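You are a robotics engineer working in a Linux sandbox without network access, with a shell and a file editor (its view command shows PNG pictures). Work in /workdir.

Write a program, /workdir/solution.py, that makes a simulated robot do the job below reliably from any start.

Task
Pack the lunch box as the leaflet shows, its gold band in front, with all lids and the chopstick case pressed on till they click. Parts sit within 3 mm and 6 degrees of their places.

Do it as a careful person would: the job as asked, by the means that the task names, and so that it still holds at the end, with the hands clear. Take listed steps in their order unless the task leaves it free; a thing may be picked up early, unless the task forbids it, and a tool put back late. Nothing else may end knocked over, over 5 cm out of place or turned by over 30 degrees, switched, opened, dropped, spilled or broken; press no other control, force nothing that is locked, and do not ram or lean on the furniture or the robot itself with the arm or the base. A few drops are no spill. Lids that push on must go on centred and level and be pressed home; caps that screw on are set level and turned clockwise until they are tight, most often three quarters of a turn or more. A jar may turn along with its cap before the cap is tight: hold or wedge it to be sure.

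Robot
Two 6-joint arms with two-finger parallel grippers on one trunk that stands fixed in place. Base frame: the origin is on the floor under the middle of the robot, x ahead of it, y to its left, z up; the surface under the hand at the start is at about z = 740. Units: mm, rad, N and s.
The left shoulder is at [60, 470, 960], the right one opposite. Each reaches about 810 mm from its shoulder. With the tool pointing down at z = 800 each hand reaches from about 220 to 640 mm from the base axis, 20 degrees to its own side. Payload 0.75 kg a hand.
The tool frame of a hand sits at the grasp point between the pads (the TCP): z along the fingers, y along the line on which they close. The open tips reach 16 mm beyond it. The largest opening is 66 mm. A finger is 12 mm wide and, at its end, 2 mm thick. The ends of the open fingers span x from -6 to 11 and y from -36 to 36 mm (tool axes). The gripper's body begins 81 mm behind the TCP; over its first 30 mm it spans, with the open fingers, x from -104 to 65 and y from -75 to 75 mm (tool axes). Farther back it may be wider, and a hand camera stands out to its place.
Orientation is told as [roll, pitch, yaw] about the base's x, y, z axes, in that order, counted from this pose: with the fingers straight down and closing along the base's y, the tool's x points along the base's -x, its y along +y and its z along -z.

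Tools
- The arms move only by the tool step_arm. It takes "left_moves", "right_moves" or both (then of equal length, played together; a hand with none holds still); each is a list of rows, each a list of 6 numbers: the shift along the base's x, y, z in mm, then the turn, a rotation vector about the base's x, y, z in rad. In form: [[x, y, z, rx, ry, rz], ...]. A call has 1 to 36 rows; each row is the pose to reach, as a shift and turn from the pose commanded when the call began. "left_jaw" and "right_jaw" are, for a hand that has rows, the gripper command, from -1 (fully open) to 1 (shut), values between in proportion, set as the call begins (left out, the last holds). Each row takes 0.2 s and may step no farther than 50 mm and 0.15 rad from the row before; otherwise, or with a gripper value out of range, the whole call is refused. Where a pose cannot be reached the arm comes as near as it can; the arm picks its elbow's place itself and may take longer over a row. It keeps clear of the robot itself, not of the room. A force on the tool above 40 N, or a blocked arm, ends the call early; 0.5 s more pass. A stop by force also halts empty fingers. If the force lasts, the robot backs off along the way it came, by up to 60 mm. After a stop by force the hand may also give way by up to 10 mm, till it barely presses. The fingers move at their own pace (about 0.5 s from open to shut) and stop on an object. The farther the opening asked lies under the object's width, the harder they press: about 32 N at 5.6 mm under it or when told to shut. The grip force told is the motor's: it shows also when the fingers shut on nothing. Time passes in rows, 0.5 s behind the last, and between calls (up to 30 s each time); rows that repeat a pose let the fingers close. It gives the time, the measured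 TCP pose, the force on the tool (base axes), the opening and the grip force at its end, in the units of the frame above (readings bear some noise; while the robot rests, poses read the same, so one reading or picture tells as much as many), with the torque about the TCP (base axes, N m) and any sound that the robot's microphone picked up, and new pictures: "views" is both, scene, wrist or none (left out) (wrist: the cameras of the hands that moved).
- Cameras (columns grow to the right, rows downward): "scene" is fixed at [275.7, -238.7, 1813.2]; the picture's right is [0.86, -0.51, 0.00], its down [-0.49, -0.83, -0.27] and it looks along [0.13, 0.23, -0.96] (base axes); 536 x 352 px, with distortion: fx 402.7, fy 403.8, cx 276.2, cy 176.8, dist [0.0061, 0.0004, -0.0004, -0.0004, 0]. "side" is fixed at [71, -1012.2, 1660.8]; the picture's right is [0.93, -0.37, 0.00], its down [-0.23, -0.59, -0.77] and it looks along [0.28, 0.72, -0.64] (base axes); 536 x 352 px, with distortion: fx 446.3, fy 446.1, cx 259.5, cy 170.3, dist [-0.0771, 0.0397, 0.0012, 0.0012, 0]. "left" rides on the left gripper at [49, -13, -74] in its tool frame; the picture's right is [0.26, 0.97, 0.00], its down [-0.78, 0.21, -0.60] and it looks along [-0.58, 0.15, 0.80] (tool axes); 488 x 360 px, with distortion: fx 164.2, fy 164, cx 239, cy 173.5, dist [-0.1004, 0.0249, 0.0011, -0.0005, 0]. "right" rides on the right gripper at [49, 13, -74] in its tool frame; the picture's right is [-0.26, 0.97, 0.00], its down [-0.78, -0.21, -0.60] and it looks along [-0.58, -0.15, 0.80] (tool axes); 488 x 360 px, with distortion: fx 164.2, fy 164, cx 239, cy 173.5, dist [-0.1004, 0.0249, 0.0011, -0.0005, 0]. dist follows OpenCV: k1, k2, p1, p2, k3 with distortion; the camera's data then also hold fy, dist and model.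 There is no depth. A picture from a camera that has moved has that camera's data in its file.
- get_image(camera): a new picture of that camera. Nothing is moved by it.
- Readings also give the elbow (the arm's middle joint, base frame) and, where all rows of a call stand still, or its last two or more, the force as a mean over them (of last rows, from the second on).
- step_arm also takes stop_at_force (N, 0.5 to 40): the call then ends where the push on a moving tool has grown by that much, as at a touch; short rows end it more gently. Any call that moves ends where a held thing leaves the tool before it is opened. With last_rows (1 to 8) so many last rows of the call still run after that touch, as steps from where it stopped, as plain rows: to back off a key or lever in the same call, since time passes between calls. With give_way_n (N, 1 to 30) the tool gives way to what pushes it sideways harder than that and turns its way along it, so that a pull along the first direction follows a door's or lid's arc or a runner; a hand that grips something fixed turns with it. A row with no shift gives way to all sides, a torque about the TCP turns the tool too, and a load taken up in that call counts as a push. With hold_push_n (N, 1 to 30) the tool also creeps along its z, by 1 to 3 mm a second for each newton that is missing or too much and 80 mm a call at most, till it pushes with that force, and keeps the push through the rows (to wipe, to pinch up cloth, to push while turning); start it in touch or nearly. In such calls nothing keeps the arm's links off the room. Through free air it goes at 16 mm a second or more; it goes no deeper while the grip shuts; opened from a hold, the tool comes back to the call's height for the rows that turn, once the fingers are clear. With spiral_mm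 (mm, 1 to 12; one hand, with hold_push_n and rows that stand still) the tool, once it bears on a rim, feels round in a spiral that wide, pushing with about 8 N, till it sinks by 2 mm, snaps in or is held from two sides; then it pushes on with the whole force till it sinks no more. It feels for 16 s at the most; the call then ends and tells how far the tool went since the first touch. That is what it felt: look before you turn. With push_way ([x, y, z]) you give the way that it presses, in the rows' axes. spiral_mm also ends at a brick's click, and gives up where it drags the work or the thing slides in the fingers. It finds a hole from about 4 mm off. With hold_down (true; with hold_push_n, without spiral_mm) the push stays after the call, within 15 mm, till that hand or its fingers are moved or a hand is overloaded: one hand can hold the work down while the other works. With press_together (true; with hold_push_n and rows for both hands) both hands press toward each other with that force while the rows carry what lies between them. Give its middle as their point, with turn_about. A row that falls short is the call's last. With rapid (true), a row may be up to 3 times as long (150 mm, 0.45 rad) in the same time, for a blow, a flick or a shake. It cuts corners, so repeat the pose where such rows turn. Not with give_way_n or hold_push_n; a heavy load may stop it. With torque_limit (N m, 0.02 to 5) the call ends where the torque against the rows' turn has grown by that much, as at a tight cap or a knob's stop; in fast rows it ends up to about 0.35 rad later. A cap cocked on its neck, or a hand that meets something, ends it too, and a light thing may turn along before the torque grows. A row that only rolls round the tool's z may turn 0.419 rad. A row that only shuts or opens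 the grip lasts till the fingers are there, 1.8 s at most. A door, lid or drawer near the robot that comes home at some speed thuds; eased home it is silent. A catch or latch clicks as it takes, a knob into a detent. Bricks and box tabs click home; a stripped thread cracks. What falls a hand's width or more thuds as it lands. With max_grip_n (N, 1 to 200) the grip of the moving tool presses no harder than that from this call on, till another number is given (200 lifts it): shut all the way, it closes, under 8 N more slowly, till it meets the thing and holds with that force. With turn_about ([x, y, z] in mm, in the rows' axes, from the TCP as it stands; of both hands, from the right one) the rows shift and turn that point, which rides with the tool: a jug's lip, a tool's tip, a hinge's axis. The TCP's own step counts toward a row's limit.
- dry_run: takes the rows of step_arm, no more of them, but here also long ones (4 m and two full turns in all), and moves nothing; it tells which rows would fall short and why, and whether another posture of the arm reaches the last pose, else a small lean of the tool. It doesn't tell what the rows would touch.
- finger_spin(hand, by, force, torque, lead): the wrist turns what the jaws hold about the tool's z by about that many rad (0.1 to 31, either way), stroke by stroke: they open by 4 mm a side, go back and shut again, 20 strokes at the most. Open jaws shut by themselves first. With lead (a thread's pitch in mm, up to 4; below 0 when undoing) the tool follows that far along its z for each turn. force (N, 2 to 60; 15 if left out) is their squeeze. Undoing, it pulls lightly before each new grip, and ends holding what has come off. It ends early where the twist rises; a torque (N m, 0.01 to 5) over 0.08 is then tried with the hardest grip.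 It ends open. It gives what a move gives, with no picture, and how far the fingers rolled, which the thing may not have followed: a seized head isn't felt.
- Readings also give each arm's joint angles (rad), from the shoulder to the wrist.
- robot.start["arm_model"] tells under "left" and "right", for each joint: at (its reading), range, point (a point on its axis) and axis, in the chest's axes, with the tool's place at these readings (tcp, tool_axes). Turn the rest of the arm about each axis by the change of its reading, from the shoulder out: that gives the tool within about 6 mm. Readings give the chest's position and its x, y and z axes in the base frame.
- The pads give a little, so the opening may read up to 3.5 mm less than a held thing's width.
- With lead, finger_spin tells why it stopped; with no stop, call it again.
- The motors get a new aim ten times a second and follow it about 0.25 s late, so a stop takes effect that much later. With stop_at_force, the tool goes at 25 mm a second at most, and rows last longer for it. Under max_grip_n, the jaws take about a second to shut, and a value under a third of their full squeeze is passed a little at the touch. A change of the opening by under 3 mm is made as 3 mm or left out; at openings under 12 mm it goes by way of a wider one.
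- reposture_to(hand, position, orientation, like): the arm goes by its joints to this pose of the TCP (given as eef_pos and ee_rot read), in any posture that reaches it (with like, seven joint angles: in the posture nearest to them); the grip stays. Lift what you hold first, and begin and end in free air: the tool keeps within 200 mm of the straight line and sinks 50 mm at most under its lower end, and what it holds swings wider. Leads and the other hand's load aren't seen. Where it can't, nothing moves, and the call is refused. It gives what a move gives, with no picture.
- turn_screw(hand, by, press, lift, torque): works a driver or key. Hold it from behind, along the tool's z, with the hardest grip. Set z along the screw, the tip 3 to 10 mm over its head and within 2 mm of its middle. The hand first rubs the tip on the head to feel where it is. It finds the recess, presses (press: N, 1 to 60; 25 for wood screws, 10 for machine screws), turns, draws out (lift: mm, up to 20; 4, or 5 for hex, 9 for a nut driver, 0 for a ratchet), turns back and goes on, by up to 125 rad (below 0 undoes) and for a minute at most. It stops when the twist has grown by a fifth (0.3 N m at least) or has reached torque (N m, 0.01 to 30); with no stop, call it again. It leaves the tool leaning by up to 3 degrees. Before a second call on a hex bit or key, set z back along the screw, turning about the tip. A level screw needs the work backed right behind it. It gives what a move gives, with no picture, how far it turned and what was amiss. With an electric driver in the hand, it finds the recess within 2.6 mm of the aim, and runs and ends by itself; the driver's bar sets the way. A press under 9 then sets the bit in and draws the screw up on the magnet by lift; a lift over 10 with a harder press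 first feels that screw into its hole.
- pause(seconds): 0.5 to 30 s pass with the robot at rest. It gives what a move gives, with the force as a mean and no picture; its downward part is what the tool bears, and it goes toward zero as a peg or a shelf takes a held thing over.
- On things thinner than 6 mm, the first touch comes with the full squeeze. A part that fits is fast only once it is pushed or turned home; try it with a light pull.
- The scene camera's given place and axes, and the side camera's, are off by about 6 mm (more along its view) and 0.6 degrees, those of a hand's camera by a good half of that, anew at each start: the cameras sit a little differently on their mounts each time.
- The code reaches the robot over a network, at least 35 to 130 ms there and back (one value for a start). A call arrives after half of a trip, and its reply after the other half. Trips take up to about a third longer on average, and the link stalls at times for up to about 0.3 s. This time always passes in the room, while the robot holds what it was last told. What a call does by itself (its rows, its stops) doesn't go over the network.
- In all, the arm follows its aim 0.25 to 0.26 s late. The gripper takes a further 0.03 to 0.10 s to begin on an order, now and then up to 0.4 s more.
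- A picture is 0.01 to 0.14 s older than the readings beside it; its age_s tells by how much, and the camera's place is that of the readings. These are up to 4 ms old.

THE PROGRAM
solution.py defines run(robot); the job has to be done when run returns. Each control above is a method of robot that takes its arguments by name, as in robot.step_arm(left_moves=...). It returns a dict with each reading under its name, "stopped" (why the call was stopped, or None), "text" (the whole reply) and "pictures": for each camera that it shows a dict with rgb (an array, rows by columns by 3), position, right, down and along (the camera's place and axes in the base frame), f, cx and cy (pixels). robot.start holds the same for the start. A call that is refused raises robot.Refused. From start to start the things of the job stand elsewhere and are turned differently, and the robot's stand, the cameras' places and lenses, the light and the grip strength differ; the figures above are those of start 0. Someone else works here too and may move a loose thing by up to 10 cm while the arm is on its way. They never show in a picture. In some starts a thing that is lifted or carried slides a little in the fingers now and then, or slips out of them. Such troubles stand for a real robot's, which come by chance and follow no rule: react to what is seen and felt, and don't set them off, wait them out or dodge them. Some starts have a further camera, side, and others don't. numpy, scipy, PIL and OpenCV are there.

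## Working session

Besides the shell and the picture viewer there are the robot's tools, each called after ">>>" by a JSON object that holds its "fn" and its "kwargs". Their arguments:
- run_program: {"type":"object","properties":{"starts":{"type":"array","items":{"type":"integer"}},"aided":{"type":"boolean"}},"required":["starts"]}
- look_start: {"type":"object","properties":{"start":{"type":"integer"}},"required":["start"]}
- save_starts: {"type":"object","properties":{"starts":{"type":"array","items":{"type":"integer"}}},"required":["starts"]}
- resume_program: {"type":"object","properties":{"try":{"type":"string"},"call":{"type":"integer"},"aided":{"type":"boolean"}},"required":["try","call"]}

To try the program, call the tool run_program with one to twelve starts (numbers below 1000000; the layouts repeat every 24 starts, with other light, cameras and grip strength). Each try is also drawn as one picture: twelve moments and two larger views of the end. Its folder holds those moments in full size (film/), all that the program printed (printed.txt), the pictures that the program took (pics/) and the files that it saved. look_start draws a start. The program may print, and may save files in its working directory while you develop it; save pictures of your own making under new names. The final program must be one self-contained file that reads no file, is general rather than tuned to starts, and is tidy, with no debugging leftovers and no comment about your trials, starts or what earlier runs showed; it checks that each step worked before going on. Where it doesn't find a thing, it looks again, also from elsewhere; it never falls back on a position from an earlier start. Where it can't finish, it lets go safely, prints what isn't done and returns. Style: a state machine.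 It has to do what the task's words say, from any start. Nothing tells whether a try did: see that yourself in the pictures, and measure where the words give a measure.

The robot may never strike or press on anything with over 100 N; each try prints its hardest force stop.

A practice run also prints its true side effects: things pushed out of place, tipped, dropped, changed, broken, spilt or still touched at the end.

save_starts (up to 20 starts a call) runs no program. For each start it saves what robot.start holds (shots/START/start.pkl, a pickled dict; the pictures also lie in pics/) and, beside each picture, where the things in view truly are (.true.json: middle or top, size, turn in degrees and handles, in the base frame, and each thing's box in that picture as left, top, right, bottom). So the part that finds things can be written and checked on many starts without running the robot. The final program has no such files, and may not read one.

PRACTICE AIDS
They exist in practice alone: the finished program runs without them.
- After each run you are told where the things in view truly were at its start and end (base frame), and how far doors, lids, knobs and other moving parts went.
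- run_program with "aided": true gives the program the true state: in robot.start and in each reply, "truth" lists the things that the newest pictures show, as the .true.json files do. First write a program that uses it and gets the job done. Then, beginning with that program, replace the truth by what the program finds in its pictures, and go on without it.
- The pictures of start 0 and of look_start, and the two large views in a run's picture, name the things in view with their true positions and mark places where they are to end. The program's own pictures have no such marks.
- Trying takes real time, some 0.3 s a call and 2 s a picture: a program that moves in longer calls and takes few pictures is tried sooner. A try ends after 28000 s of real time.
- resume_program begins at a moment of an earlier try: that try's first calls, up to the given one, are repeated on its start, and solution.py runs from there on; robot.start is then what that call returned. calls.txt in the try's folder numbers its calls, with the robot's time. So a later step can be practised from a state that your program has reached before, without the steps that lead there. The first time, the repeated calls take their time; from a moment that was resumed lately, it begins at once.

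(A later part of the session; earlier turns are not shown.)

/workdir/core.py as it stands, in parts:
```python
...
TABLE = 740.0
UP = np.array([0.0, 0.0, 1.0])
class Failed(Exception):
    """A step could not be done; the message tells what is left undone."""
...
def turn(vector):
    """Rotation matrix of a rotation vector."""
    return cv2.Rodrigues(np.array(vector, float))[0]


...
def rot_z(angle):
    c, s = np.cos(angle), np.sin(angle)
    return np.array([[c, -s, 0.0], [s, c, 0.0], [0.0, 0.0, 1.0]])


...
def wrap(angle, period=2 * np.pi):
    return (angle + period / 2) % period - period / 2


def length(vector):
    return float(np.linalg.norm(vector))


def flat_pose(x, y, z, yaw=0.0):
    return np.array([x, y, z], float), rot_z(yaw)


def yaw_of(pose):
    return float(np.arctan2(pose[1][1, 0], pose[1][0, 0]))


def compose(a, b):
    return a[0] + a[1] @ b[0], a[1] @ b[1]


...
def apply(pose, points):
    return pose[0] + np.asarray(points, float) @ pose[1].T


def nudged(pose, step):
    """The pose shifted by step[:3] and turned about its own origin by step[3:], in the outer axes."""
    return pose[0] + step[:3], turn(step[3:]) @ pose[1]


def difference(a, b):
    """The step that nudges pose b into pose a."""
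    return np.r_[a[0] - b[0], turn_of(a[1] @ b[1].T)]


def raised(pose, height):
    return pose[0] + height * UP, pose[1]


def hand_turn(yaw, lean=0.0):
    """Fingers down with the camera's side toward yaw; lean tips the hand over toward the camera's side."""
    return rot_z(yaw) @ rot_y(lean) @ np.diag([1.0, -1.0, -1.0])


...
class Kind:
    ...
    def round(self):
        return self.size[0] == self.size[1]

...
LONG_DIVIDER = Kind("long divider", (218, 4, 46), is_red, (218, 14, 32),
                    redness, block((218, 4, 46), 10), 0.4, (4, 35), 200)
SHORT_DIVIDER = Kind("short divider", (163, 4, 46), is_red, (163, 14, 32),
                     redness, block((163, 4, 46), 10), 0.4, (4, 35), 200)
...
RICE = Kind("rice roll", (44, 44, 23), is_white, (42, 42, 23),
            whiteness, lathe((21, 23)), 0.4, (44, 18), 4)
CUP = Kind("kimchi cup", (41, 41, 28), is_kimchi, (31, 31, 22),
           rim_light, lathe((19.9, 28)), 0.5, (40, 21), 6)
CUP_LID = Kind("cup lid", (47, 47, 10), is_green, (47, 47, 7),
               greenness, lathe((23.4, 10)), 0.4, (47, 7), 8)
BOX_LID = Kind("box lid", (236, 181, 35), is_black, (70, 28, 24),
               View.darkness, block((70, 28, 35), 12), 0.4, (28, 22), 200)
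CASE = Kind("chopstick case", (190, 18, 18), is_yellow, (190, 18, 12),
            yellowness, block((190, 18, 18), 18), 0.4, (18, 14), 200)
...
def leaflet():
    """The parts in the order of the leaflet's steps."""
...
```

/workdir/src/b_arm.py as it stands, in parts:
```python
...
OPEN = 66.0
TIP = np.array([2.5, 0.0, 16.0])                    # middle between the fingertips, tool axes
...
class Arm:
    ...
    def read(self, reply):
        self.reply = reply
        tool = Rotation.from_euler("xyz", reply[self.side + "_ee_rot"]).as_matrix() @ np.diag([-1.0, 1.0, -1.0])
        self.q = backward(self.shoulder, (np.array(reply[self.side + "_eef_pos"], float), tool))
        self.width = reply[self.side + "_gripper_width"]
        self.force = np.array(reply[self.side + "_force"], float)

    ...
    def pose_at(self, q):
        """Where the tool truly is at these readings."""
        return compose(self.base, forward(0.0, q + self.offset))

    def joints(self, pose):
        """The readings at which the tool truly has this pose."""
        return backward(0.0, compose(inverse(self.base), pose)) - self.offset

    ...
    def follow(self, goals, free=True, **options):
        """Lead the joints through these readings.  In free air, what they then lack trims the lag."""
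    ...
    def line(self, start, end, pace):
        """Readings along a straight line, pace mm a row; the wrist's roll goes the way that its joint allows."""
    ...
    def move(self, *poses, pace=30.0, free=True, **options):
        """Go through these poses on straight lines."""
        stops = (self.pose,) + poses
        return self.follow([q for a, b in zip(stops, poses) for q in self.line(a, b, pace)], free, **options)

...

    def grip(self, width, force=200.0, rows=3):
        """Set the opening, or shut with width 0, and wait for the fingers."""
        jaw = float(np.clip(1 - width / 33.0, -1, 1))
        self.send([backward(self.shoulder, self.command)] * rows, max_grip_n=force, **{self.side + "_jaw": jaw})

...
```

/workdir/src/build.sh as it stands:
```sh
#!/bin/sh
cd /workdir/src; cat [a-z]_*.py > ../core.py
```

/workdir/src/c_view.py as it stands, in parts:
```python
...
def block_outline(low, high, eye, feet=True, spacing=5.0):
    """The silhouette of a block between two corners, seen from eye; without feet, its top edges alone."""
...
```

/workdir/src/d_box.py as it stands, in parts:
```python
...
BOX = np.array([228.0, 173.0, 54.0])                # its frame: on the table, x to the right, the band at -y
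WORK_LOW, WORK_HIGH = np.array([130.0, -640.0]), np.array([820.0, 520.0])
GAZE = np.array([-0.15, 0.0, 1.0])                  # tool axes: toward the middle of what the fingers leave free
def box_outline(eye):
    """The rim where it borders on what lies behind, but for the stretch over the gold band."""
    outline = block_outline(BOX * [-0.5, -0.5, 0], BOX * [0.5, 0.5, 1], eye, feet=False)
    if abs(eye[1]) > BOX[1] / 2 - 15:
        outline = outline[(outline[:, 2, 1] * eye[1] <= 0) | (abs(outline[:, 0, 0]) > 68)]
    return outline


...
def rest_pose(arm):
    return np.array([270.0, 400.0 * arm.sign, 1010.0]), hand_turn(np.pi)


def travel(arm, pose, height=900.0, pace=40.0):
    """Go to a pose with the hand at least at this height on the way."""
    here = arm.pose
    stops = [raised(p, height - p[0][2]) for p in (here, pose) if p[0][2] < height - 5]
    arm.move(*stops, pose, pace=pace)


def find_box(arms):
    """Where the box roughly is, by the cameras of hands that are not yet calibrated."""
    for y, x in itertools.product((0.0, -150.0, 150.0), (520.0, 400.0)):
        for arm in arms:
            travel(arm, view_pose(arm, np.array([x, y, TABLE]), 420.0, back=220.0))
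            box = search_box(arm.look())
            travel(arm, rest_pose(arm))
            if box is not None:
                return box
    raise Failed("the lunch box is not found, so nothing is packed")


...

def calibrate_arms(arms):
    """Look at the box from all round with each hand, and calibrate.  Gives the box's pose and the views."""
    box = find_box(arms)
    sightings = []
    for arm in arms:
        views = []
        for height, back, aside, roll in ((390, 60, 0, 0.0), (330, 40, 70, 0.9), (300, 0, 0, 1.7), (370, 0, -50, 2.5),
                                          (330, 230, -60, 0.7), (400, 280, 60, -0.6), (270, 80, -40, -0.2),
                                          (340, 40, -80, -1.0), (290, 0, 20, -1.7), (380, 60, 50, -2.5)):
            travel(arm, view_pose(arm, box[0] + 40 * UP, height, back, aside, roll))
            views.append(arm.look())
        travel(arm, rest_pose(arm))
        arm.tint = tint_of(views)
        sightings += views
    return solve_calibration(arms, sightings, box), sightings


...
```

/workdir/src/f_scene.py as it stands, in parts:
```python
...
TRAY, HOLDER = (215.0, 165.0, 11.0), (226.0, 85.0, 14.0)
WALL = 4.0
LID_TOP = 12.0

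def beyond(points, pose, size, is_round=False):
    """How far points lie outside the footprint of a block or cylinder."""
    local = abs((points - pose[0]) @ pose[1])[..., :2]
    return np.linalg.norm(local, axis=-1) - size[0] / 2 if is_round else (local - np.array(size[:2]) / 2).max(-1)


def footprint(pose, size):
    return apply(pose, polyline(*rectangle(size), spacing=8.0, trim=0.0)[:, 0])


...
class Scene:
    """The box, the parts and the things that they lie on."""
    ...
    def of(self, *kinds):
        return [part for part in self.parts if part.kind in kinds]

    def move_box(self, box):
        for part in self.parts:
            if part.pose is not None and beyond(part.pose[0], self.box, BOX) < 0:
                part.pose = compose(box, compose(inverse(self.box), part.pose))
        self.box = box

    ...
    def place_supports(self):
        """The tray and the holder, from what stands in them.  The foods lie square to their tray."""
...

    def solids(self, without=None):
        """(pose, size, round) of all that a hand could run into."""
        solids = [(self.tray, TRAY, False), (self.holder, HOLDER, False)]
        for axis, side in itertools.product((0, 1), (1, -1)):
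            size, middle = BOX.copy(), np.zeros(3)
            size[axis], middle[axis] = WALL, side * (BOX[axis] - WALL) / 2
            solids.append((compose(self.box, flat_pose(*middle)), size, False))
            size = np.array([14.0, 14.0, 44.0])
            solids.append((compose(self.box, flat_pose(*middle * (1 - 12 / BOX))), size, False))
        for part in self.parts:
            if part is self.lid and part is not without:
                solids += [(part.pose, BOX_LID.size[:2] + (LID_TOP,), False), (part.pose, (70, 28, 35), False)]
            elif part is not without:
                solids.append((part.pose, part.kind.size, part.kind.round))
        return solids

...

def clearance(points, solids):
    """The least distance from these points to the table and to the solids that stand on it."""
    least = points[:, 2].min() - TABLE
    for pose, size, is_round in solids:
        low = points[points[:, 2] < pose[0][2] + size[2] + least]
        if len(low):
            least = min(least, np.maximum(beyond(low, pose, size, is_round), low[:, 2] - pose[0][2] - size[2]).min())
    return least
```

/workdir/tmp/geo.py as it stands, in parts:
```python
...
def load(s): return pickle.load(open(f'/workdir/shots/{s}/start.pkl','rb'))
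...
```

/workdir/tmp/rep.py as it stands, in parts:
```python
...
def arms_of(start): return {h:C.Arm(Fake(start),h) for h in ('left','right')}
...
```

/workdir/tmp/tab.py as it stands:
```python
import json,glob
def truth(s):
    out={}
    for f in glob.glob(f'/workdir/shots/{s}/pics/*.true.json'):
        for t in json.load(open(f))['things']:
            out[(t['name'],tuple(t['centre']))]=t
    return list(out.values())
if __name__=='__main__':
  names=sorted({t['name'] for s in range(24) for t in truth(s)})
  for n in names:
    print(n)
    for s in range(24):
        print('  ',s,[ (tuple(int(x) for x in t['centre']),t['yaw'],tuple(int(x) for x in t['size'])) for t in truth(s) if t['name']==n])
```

```bash
cd /workdir; python3 - <<'E'
p='src/d_box.py'; s=open(p).read()
s=s.replace("outline = block_outline(BOX * [-0.5, -0.5, 0], BOX * [0.5, 0.5, 1], eye, feet=False)","outline = block_outline(RIM * [-0.5, -0.5, 0], RIM * [0.5, 0.5, 1], eye, feet=False)")
s=s.replace("WORK_LOW, WORK_HIGH =","RIM = BOX - [0.9, 0.9, 0.0]                         # as its rounded edges show it\nWALL = 4.0                                          # thickness of its walls and floor\nWORK_LOW, WORK_HIGH =")
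a=s.index('def travel('); b=s.index('def find_box')
s=s[:a]+'''def travel(arm, pose, height=900.0, pace=40.0):
    """Go to a pose with the tool at least at this height on the way, round what is out of reach."""
    here = arm.pose
    start, end = (raised(p, max(height - p[0][2], 0.0)) for p in (here, pose))
    stops = [start, end]
    if min(arm.margin(arm.pose_at(q)) for q in arm.line(start, end, pace)) < 0:
        hub = np.array([330.0, 250.0 * arm.sign, max(height, 900.0)])
        stops[1:1] = [(hub, start[1]), (hub, end[1])]
    arm.move(*stops, pose, pace=pace)


'''+s[b:]
s=s.replace('''def calibrate_arms(arms):''','''def level(arm, box):
    """Touch the box's floor with the fingertips, and so correct the height of the arm."""
    spots = [apply(box, [x, y, WALL]) for x in (-55, 55) for y in (-30, 30)]
    spot = min(spots, key=lambda point: length(point - arm.shoulder))
    toward = arm.shoulder - spot
    turns = [hand_turn(np.arctan2(toward[1], toward[0]), lean) for lean in np.arange(0, 0.45, 0.05)]
    pose = next((pose for pose in ((spot - tool @ TIP, tool) for tool in turns) if arm.margin(raised(pose, 70)) > 3), None)
    if pose is not None:
        arm.grip(0)
        travel(arm, raised(pose, 8))
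        arm.sink(raised(pose, 8), 16)
        gap = apply(arm.pose, TIP + [[5, 0, 0], [-5, 0, 0]])[:, 2].min() - spot[2]
        say('level', arm.side, round(gap, 2), np.round(np.degrees(np.arccos(-pose[1][2, 2])))) #dbg
        if abs(gap) < 6:
            arm.base = raised(arm.base, -gap)
        travel(arm, rest_pose(arm))
        arm.grip(OPEN)


def calibrate_arms(arms):''')
open(p,'w').write(s)
p='src/f_scene.py'; s=open(p).read()
s=s.replace("WALL = 4.0\n","")
open(p,'w').write(s)
p='src/b_arm.py'; s=open(p).read()
s=s.replace('''    def grip(self''','''    def sink(self, pose, depth, step=1.5, lead=2.5):
        """Go down from a pose, by depth at most, till the tool stays lead mm behind; tells whether it was stopped so."""
        slack = self.pose[0][2] - pose[0][2]
        for down in np.arange(step, depth + step / 2, step):
            goal = raised(pose, -down)
            done = self.follow([self.joints(goal)], free=False)
            behind = self.pose[0][2] - goal[0][2]
            say('  sink', round(down, 1), round(behind, 1), self.force, self.reply.get('sound', '')) #dbg
            slack = min(slack, behind)
            if not done or behind - slack > lead:
                return True
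        return False

    def grip(self''')
open(p,'w').write(s)
E
cat > src/g_plan.py <<'E'
# ---------------------------------------------------------------- planning

PAD = np.array([2.5, 0.0, 12.0])                    # where the pads meet a part, tool axes
LEANS = np.radians([0, 5, -5, 10, -10, 15, -15, 20, -20, 25, 30, 35])
HOVER = 75.0                                        # the most that a hand rises straight above a grip


def finger_points():
    rows = [(2.5 + x * (5.5 + 0.33 * d), y * min(2 + 0.4 * d, 27), 16 - d)
            for d in np.r_[0:48:3, 48:90:10] for x in np.linspace(-1, 1, 3 + d // 7) for y in (0, 0.5, 1)]
    return np.array(rows)


FINGER = finger_points()
PALM = np.array([(x, y, -81.0) for x in np.linspace(-104, 65, 12) for y in np.linspace(-75, 75, 11)]
                + [(x, y, -62.0) for x in (35, 50, 65) for y in (-30, -15, 0, 15, 30)])


def hand_points(width):
    """Points on the fingers and on the gripper's body, tool axes."""
    finger = FINGER + [0, width / 2, 0]
    return np.vstack([finger, finger * [1, -1, 1], PALM])


def pinching(point, yaw, lean):
    """The tool's pose with the pads at this point."""
    tool = hand_turn(yaw, lean)
    return np.array(point, float) - tool @ PAD, tool


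def grips(kind):
    """(effort, the tool's pose in the part's frame) for each way to hold a part, the easiest first."""
    offsets = {LONG_DIVIDER: (20, 35, 50, 65, 80, 95), SHORT_DIVIDER: (20, 30, 40, 50, 60)}.get(kind, (0,))
    yaws = (0.0,) if kind in (CUP, CUP_LID) else (0.0, np.pi)
    found = [((lean / 0.2) ** 2 + (offset / 40) ** 2, pinching((side * offset, 0, kind.pinch[1]), yaw, lean))
             for offset in offsets for side in ((1, -1) if offset else (1,)) for yaw in yaws for lean in LEANS]
    return sorted(found, key=lambda option: option[0])


def alike(kind, pose, tilted):
    """(effort, pose) for the poses in which a part may be taken to lie; tilted ones right themselves in the grip."""
    if kind in (CUP, CUP_LID):
        return [(0.0, (pose[0], rot_z(yaw))) for yaw in np.radians(np.arange(0, 360, 15))]
    if not tilted:
        return [(0.0, compose(pose, flat_pose(0, 0, 0, yaw))) for yaw in ((0,) if kind.round else (0, np.pi))]
    pivot = kind.pinch[1] * UP
    return [((tilt / 0.05) ** 2, compose(pose, (pivot - turn([tilt, 0, 0]) @ pivot, turn([tilt, 0, 0]))))
            for tilt in np.radians([0, 4, -4, 8, -8, 12, -12, 16, -16, 20, -20])]


def strain(arm, pose):
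    """How hard a pose is on the arm, coming from above."""
    margin = min(arm.margin(pose), arm.margin(raised(pose, HOVER)))
    return np.inf if margin < 1 else 20 / (margin + 4) + 0.2 * arm.joints(pose)[5] ** 2


def easiest(arm, grip, poses, solids, width, room):
    """The least effort, and its part pose, with which the hand has this grip on one of the poses.

    The fingers are to have some clearance at this opening, and should have room mm more.
    """
    best, points = (np.inf, None), apply(grip, hand_points(width))
    for effort, pose in sorted(((e + strain(arm, compose(p, grip)), p) for e, p in poses), key=lambda option: option[0]):
        if effort >= best[0]:
            break
        gap = clearance(apply(pose, points), solids)
        effort += 4 * max(0.0, 1 - gap / room) ** 2
        if gap > -0.5 and effort < best[0]:
            best = effort, pose
    return best


@dataclass
class Transfer:
    """How one hand takes a part and where it puts it; grip is the tool's pose in the part's frame."""
    effort: float = np.inf
    arm: Arm = None
    grip: tuple = None
    start: tuple = None
    goal: tuple = None


def plan_transfer(arms, kind, start, goal, solids):
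    best = Transfer()
    starts, goals = alike(kind, start, True), alike(kind, goal, False)
    for (effort, grip), arm in itertools.product(grips(kind), arms):
        if effort >= best.effort:
            break
        putting, end = easiest(arm, grip, goals, solids, kind.pinch[0], 4.0)
        if effort + putting < best.effort:
            taking, begin = easiest(arm, grip, starts, solids, kind.pinch[0], 8.0)
            if effort + putting + taking < best.effort:
                best = Transfer(effort + putting + taking, arm, grip, begin, end)
    return best


def parking(scene, part):
    """Free places to stand a small part for a while: on the box's lid, and in the box once that is divided."""
    spots = []
    if part.kind in (CUP, CUP_LID) and not scene.lid.packed:
        spots += [compose(scene.lid.pose, flat_pose(x, y, LID_TOP)) for x in (-86, -29, 29, 86) for y in (-56, 56)]
    if part.kind.round and scene.of(SHORT_DIVIDER)[0].packed:
        spots += [compose(scene.box, other.place) for other in scene.of(RICE, CUP) if other is not part]
    return [spot for spot in spots if all(other.kind is BOX_LID or beyond(spot[0], other.pose, other.kind.size,
                                                                          other.kind.round) > 26 for other in scene.parts)]


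def plan_route(scene, arms, part, goals):
    """The first transfer on the easiest way to one of the goals: straight there, or by way of a parking place.

    Gives the whole way's effort, the transfer, and whether it ends at a goal.
    """
    solids = scene.solids(without=part)

    def onward(start):
        return min((plan_transfer(arms, part.kind, start, goal, solids) for goal in goals), key=lambda t: t.effort)
    direct = onward(part.pose)
    best = direct.effort, direct, True
    for spot in parking(scene, part) if direct.effort > 16 else ():
        first = plan_transfer(arms, part.kind, part.pose, spot, solids)
        if first.effort + 8 < best[0]:
            best = min(best, (first.effort + 8 + onward(spot).effort, first, False), key=lambda option: option[0])
    return best


def box_room(scene, box):
    """How far the box in this pose keeps from the things that stay where they are."""
    edge = footprint(box, BOX)
    fixed = [(scene.tray, TRAY), (scene.holder, HOLDER)] + [(part.pose, part.kind.size) for part in scene.of(BOX_LID, CASE)]
    return min(min(beyond(edge, pose, size).min(), beyond(footprint(pose, size), box, BOX).min()) for pose, size in fixed)


def plan_station(scene, arms):
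    """Where the box, band in front, is easiest to pack: near the table's edge, and as near the tray as it can be."""
    options, home = [], scene.box
    for turned in np.radians([0, -6, -12, -18, -24]):
        x = max(scene.edge + BOX[1] / 2 - 6, 298.0) + 25 * abs(turned)
        boxes = (flat_pose(x, y, TABLE, turned - np.pi / 2) for y in np.arange(30.0, -260.0, -3.0))
        box = next((box for box in boxes if box_room(scene, box) > 14
                    and arms[1].margin(compose(box, pinching((0, 0, 70), 0, 0))) > 20), None)
        if box is not None:
            scene.move_box(box)
            walls = scene.solids(without=scene.parts)
            efforts = [plan_transfer(arms, part.kind, part.pose, compose(box, part.place), walls).effort
                       for part in scene.parts[:8]]
            say('station', box[0], np.degrees(turned), np.round(efforts, 1)) #dbg
            options.append((sum(efforts[:2]) + 0.3 * np.minimum(efforts[2:], 20).sum() + (turned / 0.15) ** 2, box))
            scene.move_box(home)
    if not options:
        raise Failed("there is no room for the box within reach of both hands, so nothing is packed")
    return min(options, key=lambda option: option[0])[1]


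def between(a, b):
    """Poses from a to b, about 10 mm apart at the box's corners."""
    step = difference(b, a)
    count = int((length(step[:3]) + 140 * length(step[3:])) / 10) + 1
    return [nudged(a, step * (i + 1) / count) for i in range(count)]


def plan_slide(scene, station):
    """The poses through which the box slides to its station, straight or by way of a turning place."""
    def worth(path):
        back = footprint(scene.box, BOX)[:, 0].max() + 4
        room = min(min(box_room(scene, box), 14 + back - footprint(box, BOX)[:, 0].max()) for box in path[1::2] + path[-1:])
        return min(room, 12.0) - 0.05 * len(path)
    paths = [between(scene.box, station)]
    if worth(paths[0]) < 8:
        for dx, dy, share in itertools.product((0, 40, 80), (20, -15, -50), (0.0, 0.5)):
            middle = flat_pose(*station[0] + [dx, dy, 0], yaw_of(scene.box) + share * wrap(yaw_of(station) - yaw_of(scene.box)))
            paths.append(between(scene.box, middle) + between(middle, station))
            paths.append(between(scene.box, middle) + between(middle, (middle[0], station[1]))
                         + between((middle[0], station[1]), station))
    return max(paths, key=worth)


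def plan_drag(scene, arms, path):
    """The hand and its grip on a wall that take the box farthest along a path, and how many poses far."""
    best = (np.inf, None, None, 0)
    solids = scene.solids(walls=False)
    for side, offset, flip, lean, arm in itertools.product(range(4), (-55, -28, 28, 55), (0, np.pi), (0, 0.25, 0.5), arms):
        wall = flat_pose(0, 0, 0, side * np.pi / 2)
        grip = compose(wall, pinching((offset, (BOX[1 - side % 2] - WALL) / 2, BOX[2] - 14), flip, lean))
        tools = [compose(box, grip) for box in [scene.box] + path]
        if strain(arm, tools[0]) < np.inf:
            rolls = np.array([arm.joints(tool)[5] for tool in tools])
            count = len(list(itertools.takewhile(lambda tool: strain(arm, tool) < np.inf, tools[1:])))
            count = min([count] + list(np.flatnonzero(abs(np.diff(rolls)) > 1)))
            effort = 100 * (1 - count / len(path)) + (lean / 0.3) ** 2 + strain(arm, tools[0]) + strain(arm, tools[count])
            effort += np.mean([abs(np.cross(a[0] - b[0], b[1] @ grip[0])[2]) / 150 for a, b in zip(path[1:], path)] or [0])
            if count and effort < best[0] and all(clearance(apply(tool, hand_points(16)), solids) > 3 for tool in tools[:count + 1:3]):
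                best = effort, arm, grip, count
    return best[1:]
E
python3 - <<'E'
p='/workdir/src/f_scene.py'; s=open(p).read()
a=s.index('    def solids('); b=s.index('def clearance')
s=s[:a]+'''    def solids(self, without=(), walls=True):
        """(pose, size, round) of all that a hand could run into."""
        solids = [(self.tray, TRAY, False), (self.holder, HOLDER, False)]
        for axis, side in itertools.product((0, 1), (1, -1)) if walls else ():
            size, middle = BOX.copy(), np.zeros(3)
            size[axis], middle[axis] = WALL, side * (BOX[axis] - WALL) / 2
            solids.append((compose(self.box, flat_pose(*middle)), size, False))
            solids.append((compose(self.box, flat_pose(*middle * (1 - 4 / BOX))), RIBS, False))
        for part in self.parts:
            if part is self.lid and part not in without:
                solids += [(part.pose, BOX_LID.size[:2] + (LID_TOP,), False), (part.pose, CLIP, False)]
            elif part not in without:
                solids.append((part.pose, part.kind.size, part.kind.round))
        return solids

    def top(self, without=()):
        return max(pose[0][2] + size[2] for pose, size, _ in self.solids(without))


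'''+s[b:]
s=s.replace("LID_TOP = 12.0","RIBS, CLIP = (13.0, 13.0, 44.0), (70.0, 28.0, 35.0)\nLID_TOP = 12.0")
open(p,'w').write(s)
p='/workdir/src/g_plan.py'; s=open(p).read()
s=s.replace("scene.solids(without=part)","scene.solids(without=[part])")
open(p,'w').write(s)
E
sh src/build.sh; cd tmp; cat > sim.py <<'E'
"plan all layouts from the truth"
from rep import *
from tab import truth
import time,builtins,sys
builtins.say=(lambda *a: print('   ',*a)) if '-v' in sys.argv else (lambda *a:0)
N={'long divider':'long divider','short divider':'short divider','croquette':'small croquette','chicken bite':'chicken bite','rice roll':'rice roll slice','kimchi cup':'kimchi cup','cup lid':'cup lid','box lid':'lunch box lid','chopstick case':'chopstick case'}
def scene_of(s):
    T=truth(s); P=lambda t:C.flat_pose(*t['centre'][:2],t['foot_top_z'][0],np.radians(t['yaw']))
    S=C.Scene.__new__(C.Scene); S.box=P([t for t in T if t['name']=='lunch box'][0]); S.parts=C.leaflet(); S.lid=S.of(C.BOX_LID)[0]
    for k in {p.kind for p in S.parts}:
        ts=[t for t in T if t['name']==N[k.name]]
        if len(ts)<len(S.of(k)): return None
        for p,t in zip(S.of(k),ts): p.pose=P(t)
    S.place_supports(); S.edge=min(min(p.pose[0][0] for p in S.of(C.CUP,C.CUP_LID))-28,C.footprint(S.tray,C.TRAY)[:,0].min()-10); return S
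def desc(t):
    if t.arm is None: return 'NONE'
    tilt=np.degrees(np.arccos(min(1,t.start[1][2,2])))
    return f"{t.arm.side[0]}{t.effort:.0f}/{np.degrees(np.arccos(-t.grip[1][2,2])):.0f}"+(f"s{abs(C.apply(t.grip,C.PAD)[0]):.0f}" if abs(C.apply(t.grip,C.PAD)[0])>1 else '')+(f"t{tilt:.0f}" if tilt>1 else '')
if __name__=='__main__':
  for s in [int(a) for a in sys.argv[1:] if a!='-v'] or range(24):
    S=scene_of(s)
    if S is None: print(s,'incomplete'); continue
    arms=list(arms_of(load(s)).values()); t0=time.time()
    st=C.plan_station(S,arms); path=C.plan_slide(S,st); o=[]
    print(s,'edge',int(S.edge),'station',st[0][:2],round(np.degrees(C.yaw_of(st))+90),'room',round(min(C.box_room(S,b) for b in path)),end=' ')
    for p in S.of(C.CUP,C.CUP_LID):
        if min(C.beyond(p.pose[0],b,C.BOX) for b in path)<48:
            e,t,_=C.plan_route(S,arms,p,C.parking(S,p)); o.append(desc(t))
            if t.arm: p.pose=t.goal
    o.append('| drag')
    while path:
        a,g,n=C.plan_drag(S,arms,path)
        if not n: o.append('STUCK'); break
        o.append(f"{a.side[0]}{n}/{len(path)}{C.apply(g,C.PAD)[:2].round().astype(int)}"); S.move_box(path[n-1]); path=path[n:]
    S.move_box(st); o.append('|')
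    for p in S.parts:
        for k in range(2):
            e,t,fin=C.plan_route(S,arms,p,[C.compose(S.box,p.place)]); o.append(desc(t)+('' if fin else '>'))
            if t.arm: p.pose=t.goal
            if fin: break
        p.pose=C.compose(S.box,p.place); p.packed=True
    print(' '.join(o),f'{time.time()-t0:.0f}s',flush=True)
E
python3 sim.py -v 18; python3 sim.py
```

```text
    station [ 400.5 -114.   740. ] 0.0 [33.   inf  inf 11.2  inf  inf  8.9  5.7]
    station [ 403.12 -117.    740.  ] -6.000000000000001 [33.1  inf  inf  inf  inf  inf 10.5  5.8]
    station [ 405.74 -123.    740.  ] -12.000000000000002 [33.4 17.1  inf  inf  inf  inf 12.3  6.2]
    station [ 408.35 -132.    740.  ] -18.0 [35.7 15.1  inf  inf  inf  inf 12.3  9. ]
    station [ 410.97 -141.    740.  ] -24.000000000000004 [ inf 14.5  inf  inf  inf  inf 12.2  inf]
18 edge 320 station [ 405.74 -123.  ] -12 room 15 r1/0 r2/0 | drag r15/15[ 28 -84] | l33/30s80t12 l17/35s50 l5/10> r4/0 l5/10> r6/0 l5/5> r4/0 l5/5> r4/0 r12/15t4 l6/10 r1/5 r1/5 r2/0 r2/0 r1/0 r1/0 15s
0 edge 318 station [398.5 -12. ] 0 room 29 NONE NONE NONE NONE | drag r22/22[ 28 -84] | l6/10s20t4 l3/5s20 NONE l2/0 NONE NONE NONE NONE NONE NONE NONE NONE r2/5 r2/5 31s
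1 edge 321 station [401.5 -42. ] 0 room 17 r9/30 r3/15 r3/0 r2/0 | drag r17/17[-28 -84] | l7/15s35t4 l4/10s40 l8/10 l3/0 l2/0> r4/0 l2/0> r4/5 l2/0 l2/0 r4/15 r1/0 r2/0 r2/0 r3/5 r1/0 15s
2 edge 234 station [317.12 -78.  ] -6 room 16 r2/0 r2/0 | drag r21/21[28 84] | l3/10s35 l3/10s30 l5/10 l2/0 l2/0> r4/0 l2/0> r4/0 l2/0 l2/0 r7/20 r1/0 r3/0 r3/0 r1/0 r1/0 13s
3 edge 199 station [298.  30.] 0 room 15 r14/35 l14/35 r12/25 r5/10 | drag l21/21[-28  84] | l1/0s20 l1/0s20 l3/0 l2/0 l4/5 l2/0 l3/0 l3/0 r4/10 r1/0 r4/5 r3/0 r1/5 r2/0 10s
4 edge 271 station [351.5  12. ] 0 room 14 r7/25 r4/0 | drag r17/17[-28 -84] | l5/5s20t4 l2/0s20 l2/0 l2/0 l9/15 l3/5 l2/0 l2/0 r1/5 r1/0 r2/0 r2/0 r1/5 r2/5 12s
5 edge 228 station [ 308.5 -126. ] 0 room 16 r0/0 r2/0 | drag r14/14[28 84] | l5/15s35 NONE l11/15 l4/5 r9/15 l2/0> r4/0 r3/0 l2/0 r1/0 r1/5 r3/0 r3/0 r0/0 r1/0 9s
6 edge 330 station [410.81 -69.  ] 0 room 14 NONE r8/30 NONE | drag r20/20[ 28 -84] | l41/15s80t16 l12/20s50t4 l2/0> r7/5 NONE l2/0> r4/5 l2/0> r4/5 l4/5 l2/0 NONE r2/5 NONE r2/0 r1/0 r1/0 29s
7 edge 225 station [306.17 -24.  ] 0 room 16 r1/5 r4/20 NONE r2/0 | drag r17/17[28 84] | l1/0s20 l1/0s20 l2/0 l2/0 l11/20 l4/5 l3/0 l2/0 r1/0 r1/0 NONE r3/0 r1/0 r2/0 16s
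8 edge 255 station [335.88  12.  ] 0 room 16 r7/25 NONE r3/0 r9/20 | drag r22/22[-28 -84] | l4/5s20t4 l2/0s20 l2/0 l2/0 l7/15 l3/5 l2/0 l2/0 r1/5 l6/5 r2/0 r3/0 r1/5 r2/0 15s
9 edge 205 station [298.  30.] 0 room 16 r3/0 r2/0 | drag l16/16[-28  84] | l1/0s20 l1/0s20 l3/0 l2/0 l4/5 l2/0 l3/0 l3/0 l8/20 r2/5 r3/0 r3/0 r1/5 r2/0 8s
10 edge 221 station [301.5 -87. ] 0 room 15 r1/5 r0/0 r2/0 r2/0 | drag r13/13[28 84] | l4/10s35 l5/10s40 l5/10 l2/0 l2/0> r4/0 l2/0> r4/0 l2/0 l2/0 r1/0 r1/0 r3/0 r3/0 r1/0 r1/0 14s
11 edge 315 station [395.5  -9. ] 0 room 21 r3/15 NONE r3/0 r2/0 | drag r18/18[-28 -84] | l5/15s35 l2/5s20 l4/5 l2/0 l2/0> r4/5 l11/15 l2/0 NONE r1/0 NONE r2/0 r2/0 r2/5 r2/5 16s
12 edge 316 station [396.5 -78. ] 0 room 16 r2/10 r2/0 r2/0 | drag r12/12[-28 -84] | l28/20s80t12 l11/25s50 l2/0> r5/0 l5/10 l2/0> r4/0 l2/0> r4/5 l4/5 l2/0 r0/0 r0/0 r2/0 r2/0 r1/0 r1/0 18s
13 edge 198 station [298.  30.] 0 room 16 NONE r7/25 r14/30 r3/0 | drag l20/20[-28  84] | l1/0s20 l1/0s20 l2/0 NONE l4/5 l2/0 l3/0 l3/0 NONE r2/5 r3/0 r3/0 r1/5 r2/0 13s
14 edge 196 station [298.  30.] 0 room 17 r12/30 r4/15 r4/5 r2/0 | drag l15/15[-28  84] | l1/0s20 l1/0s20 l2/0 l2/0 l3/5 l2/0 l3/0 l3/0 r4/15 r1/0 r3/0 r3/0 r1/5 r1/0 9s
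15 edge 219 station [299.5 -78. ] 0 room 16 r1/5 r2/0 r3/0 | drag r15/15[28 84] | l2/5s20 l3/10s20 l4/5 l2/0 l3/0> r4/0 l2/0> r4/0 l3/0 l3/0 r2/5 r1/0 r3/0 r3/0 r1/0 r1/0 12s
16 edge 211 station [298. -84.] 0 room 15 r2/0 r2/0 | drag r15/15[28 84] | l2/5s20 l4/10s30 l5/5 l2/0 l3/0> r4/0 l2/0> r4/0 l3/0 l3/0 r11/25 r2/5 r3/0 r3/0 r1/0 r1/0 12s
17 edge 278 station [358.52   0.  ] 0 room 17 r3/15 r2/10 NONE | drag r33/33[-28 -84] | l20/5s20t12 l3/0s20 l2/0 l2/0 l12/20 l5/10 l2/0 l2/0 r1/0 r0/0 NONE r2/0 r1/5 r2/0 24s
18 edge 320 station [ 405.74 -123.  ] -12 room 15 r1/0 r2/0 | drag r15/15[ 28 -84] | l33/30s80t12 l17/35s50 l5/10> r4/0 l5/10> r6/0 l5/5> r4/0 l5/5> r4/0 r12/15t4 l6/10 r1/5 r1/5 r2/0 r2/0 r1/0 r1/0 15s
19 edge 299 station [379.5 -30. ] 0 room 17 r4/20 NONE r6/10 r2/0 | drag r21/21[-28 -84] | l15/25s80t4 l4/10s30 l5/5 l2/0 l4/5> r4/0 l4/5> r4/0 NONE l2/0 r1/5 NONE r2/0 r2/0 r1/0 r1/0 22s
20 edge 241 station [321.88 -39.  ] 0 room 16 r1/5 r0/0 r2/0 | drag r14/14[28 84] | l1/5s20 l2/0s20 l3/0 l2/0 l2/0> r4/0 l7/15 l2/0 l2/0 r1/0 r1/0 r3/0 r3/0 r1/0 r1/0 7s
21 edge 198 station [300.62 -90.  ] -6 room 14 r0/0 r2/0 r2/0 r2/0 | drag r18/18[28 84] | l2/10s20 l4/10s40 l5/10 l2/0 l3/0> r4/0 l2/0> r4/0 l3/0 l3/0 r2/0 r2/0 r3/0 r4/0 r1/0 r1/0 13s
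22 edge 319 station [403.02 -96.  ] -6 room 16 r1/0 r6/25 r5/10 r2/0 | drag r17/17[-28 -84] | l9/20s65 l11/30s50 l3/0> r5/0 l12/15 l2/5> r4/0 l2/5> r4/0 l6/10 l3/0 r1/0 r1/5 r2/0 r2/0 r1/0 r1/0 16s
23 edge 330 station [410.84 -24.  ] 0 room 13 NONE r9/30 NONE r2/0 | drag l46/46[-55  84] | l5/15s50 l3/10s30 l6/10 NONE l2/0> r4/5 l2/0> r5/5 l2/0 NONE NONE r3/10 NONE r2/0 r1/5 r2/5 26s
```

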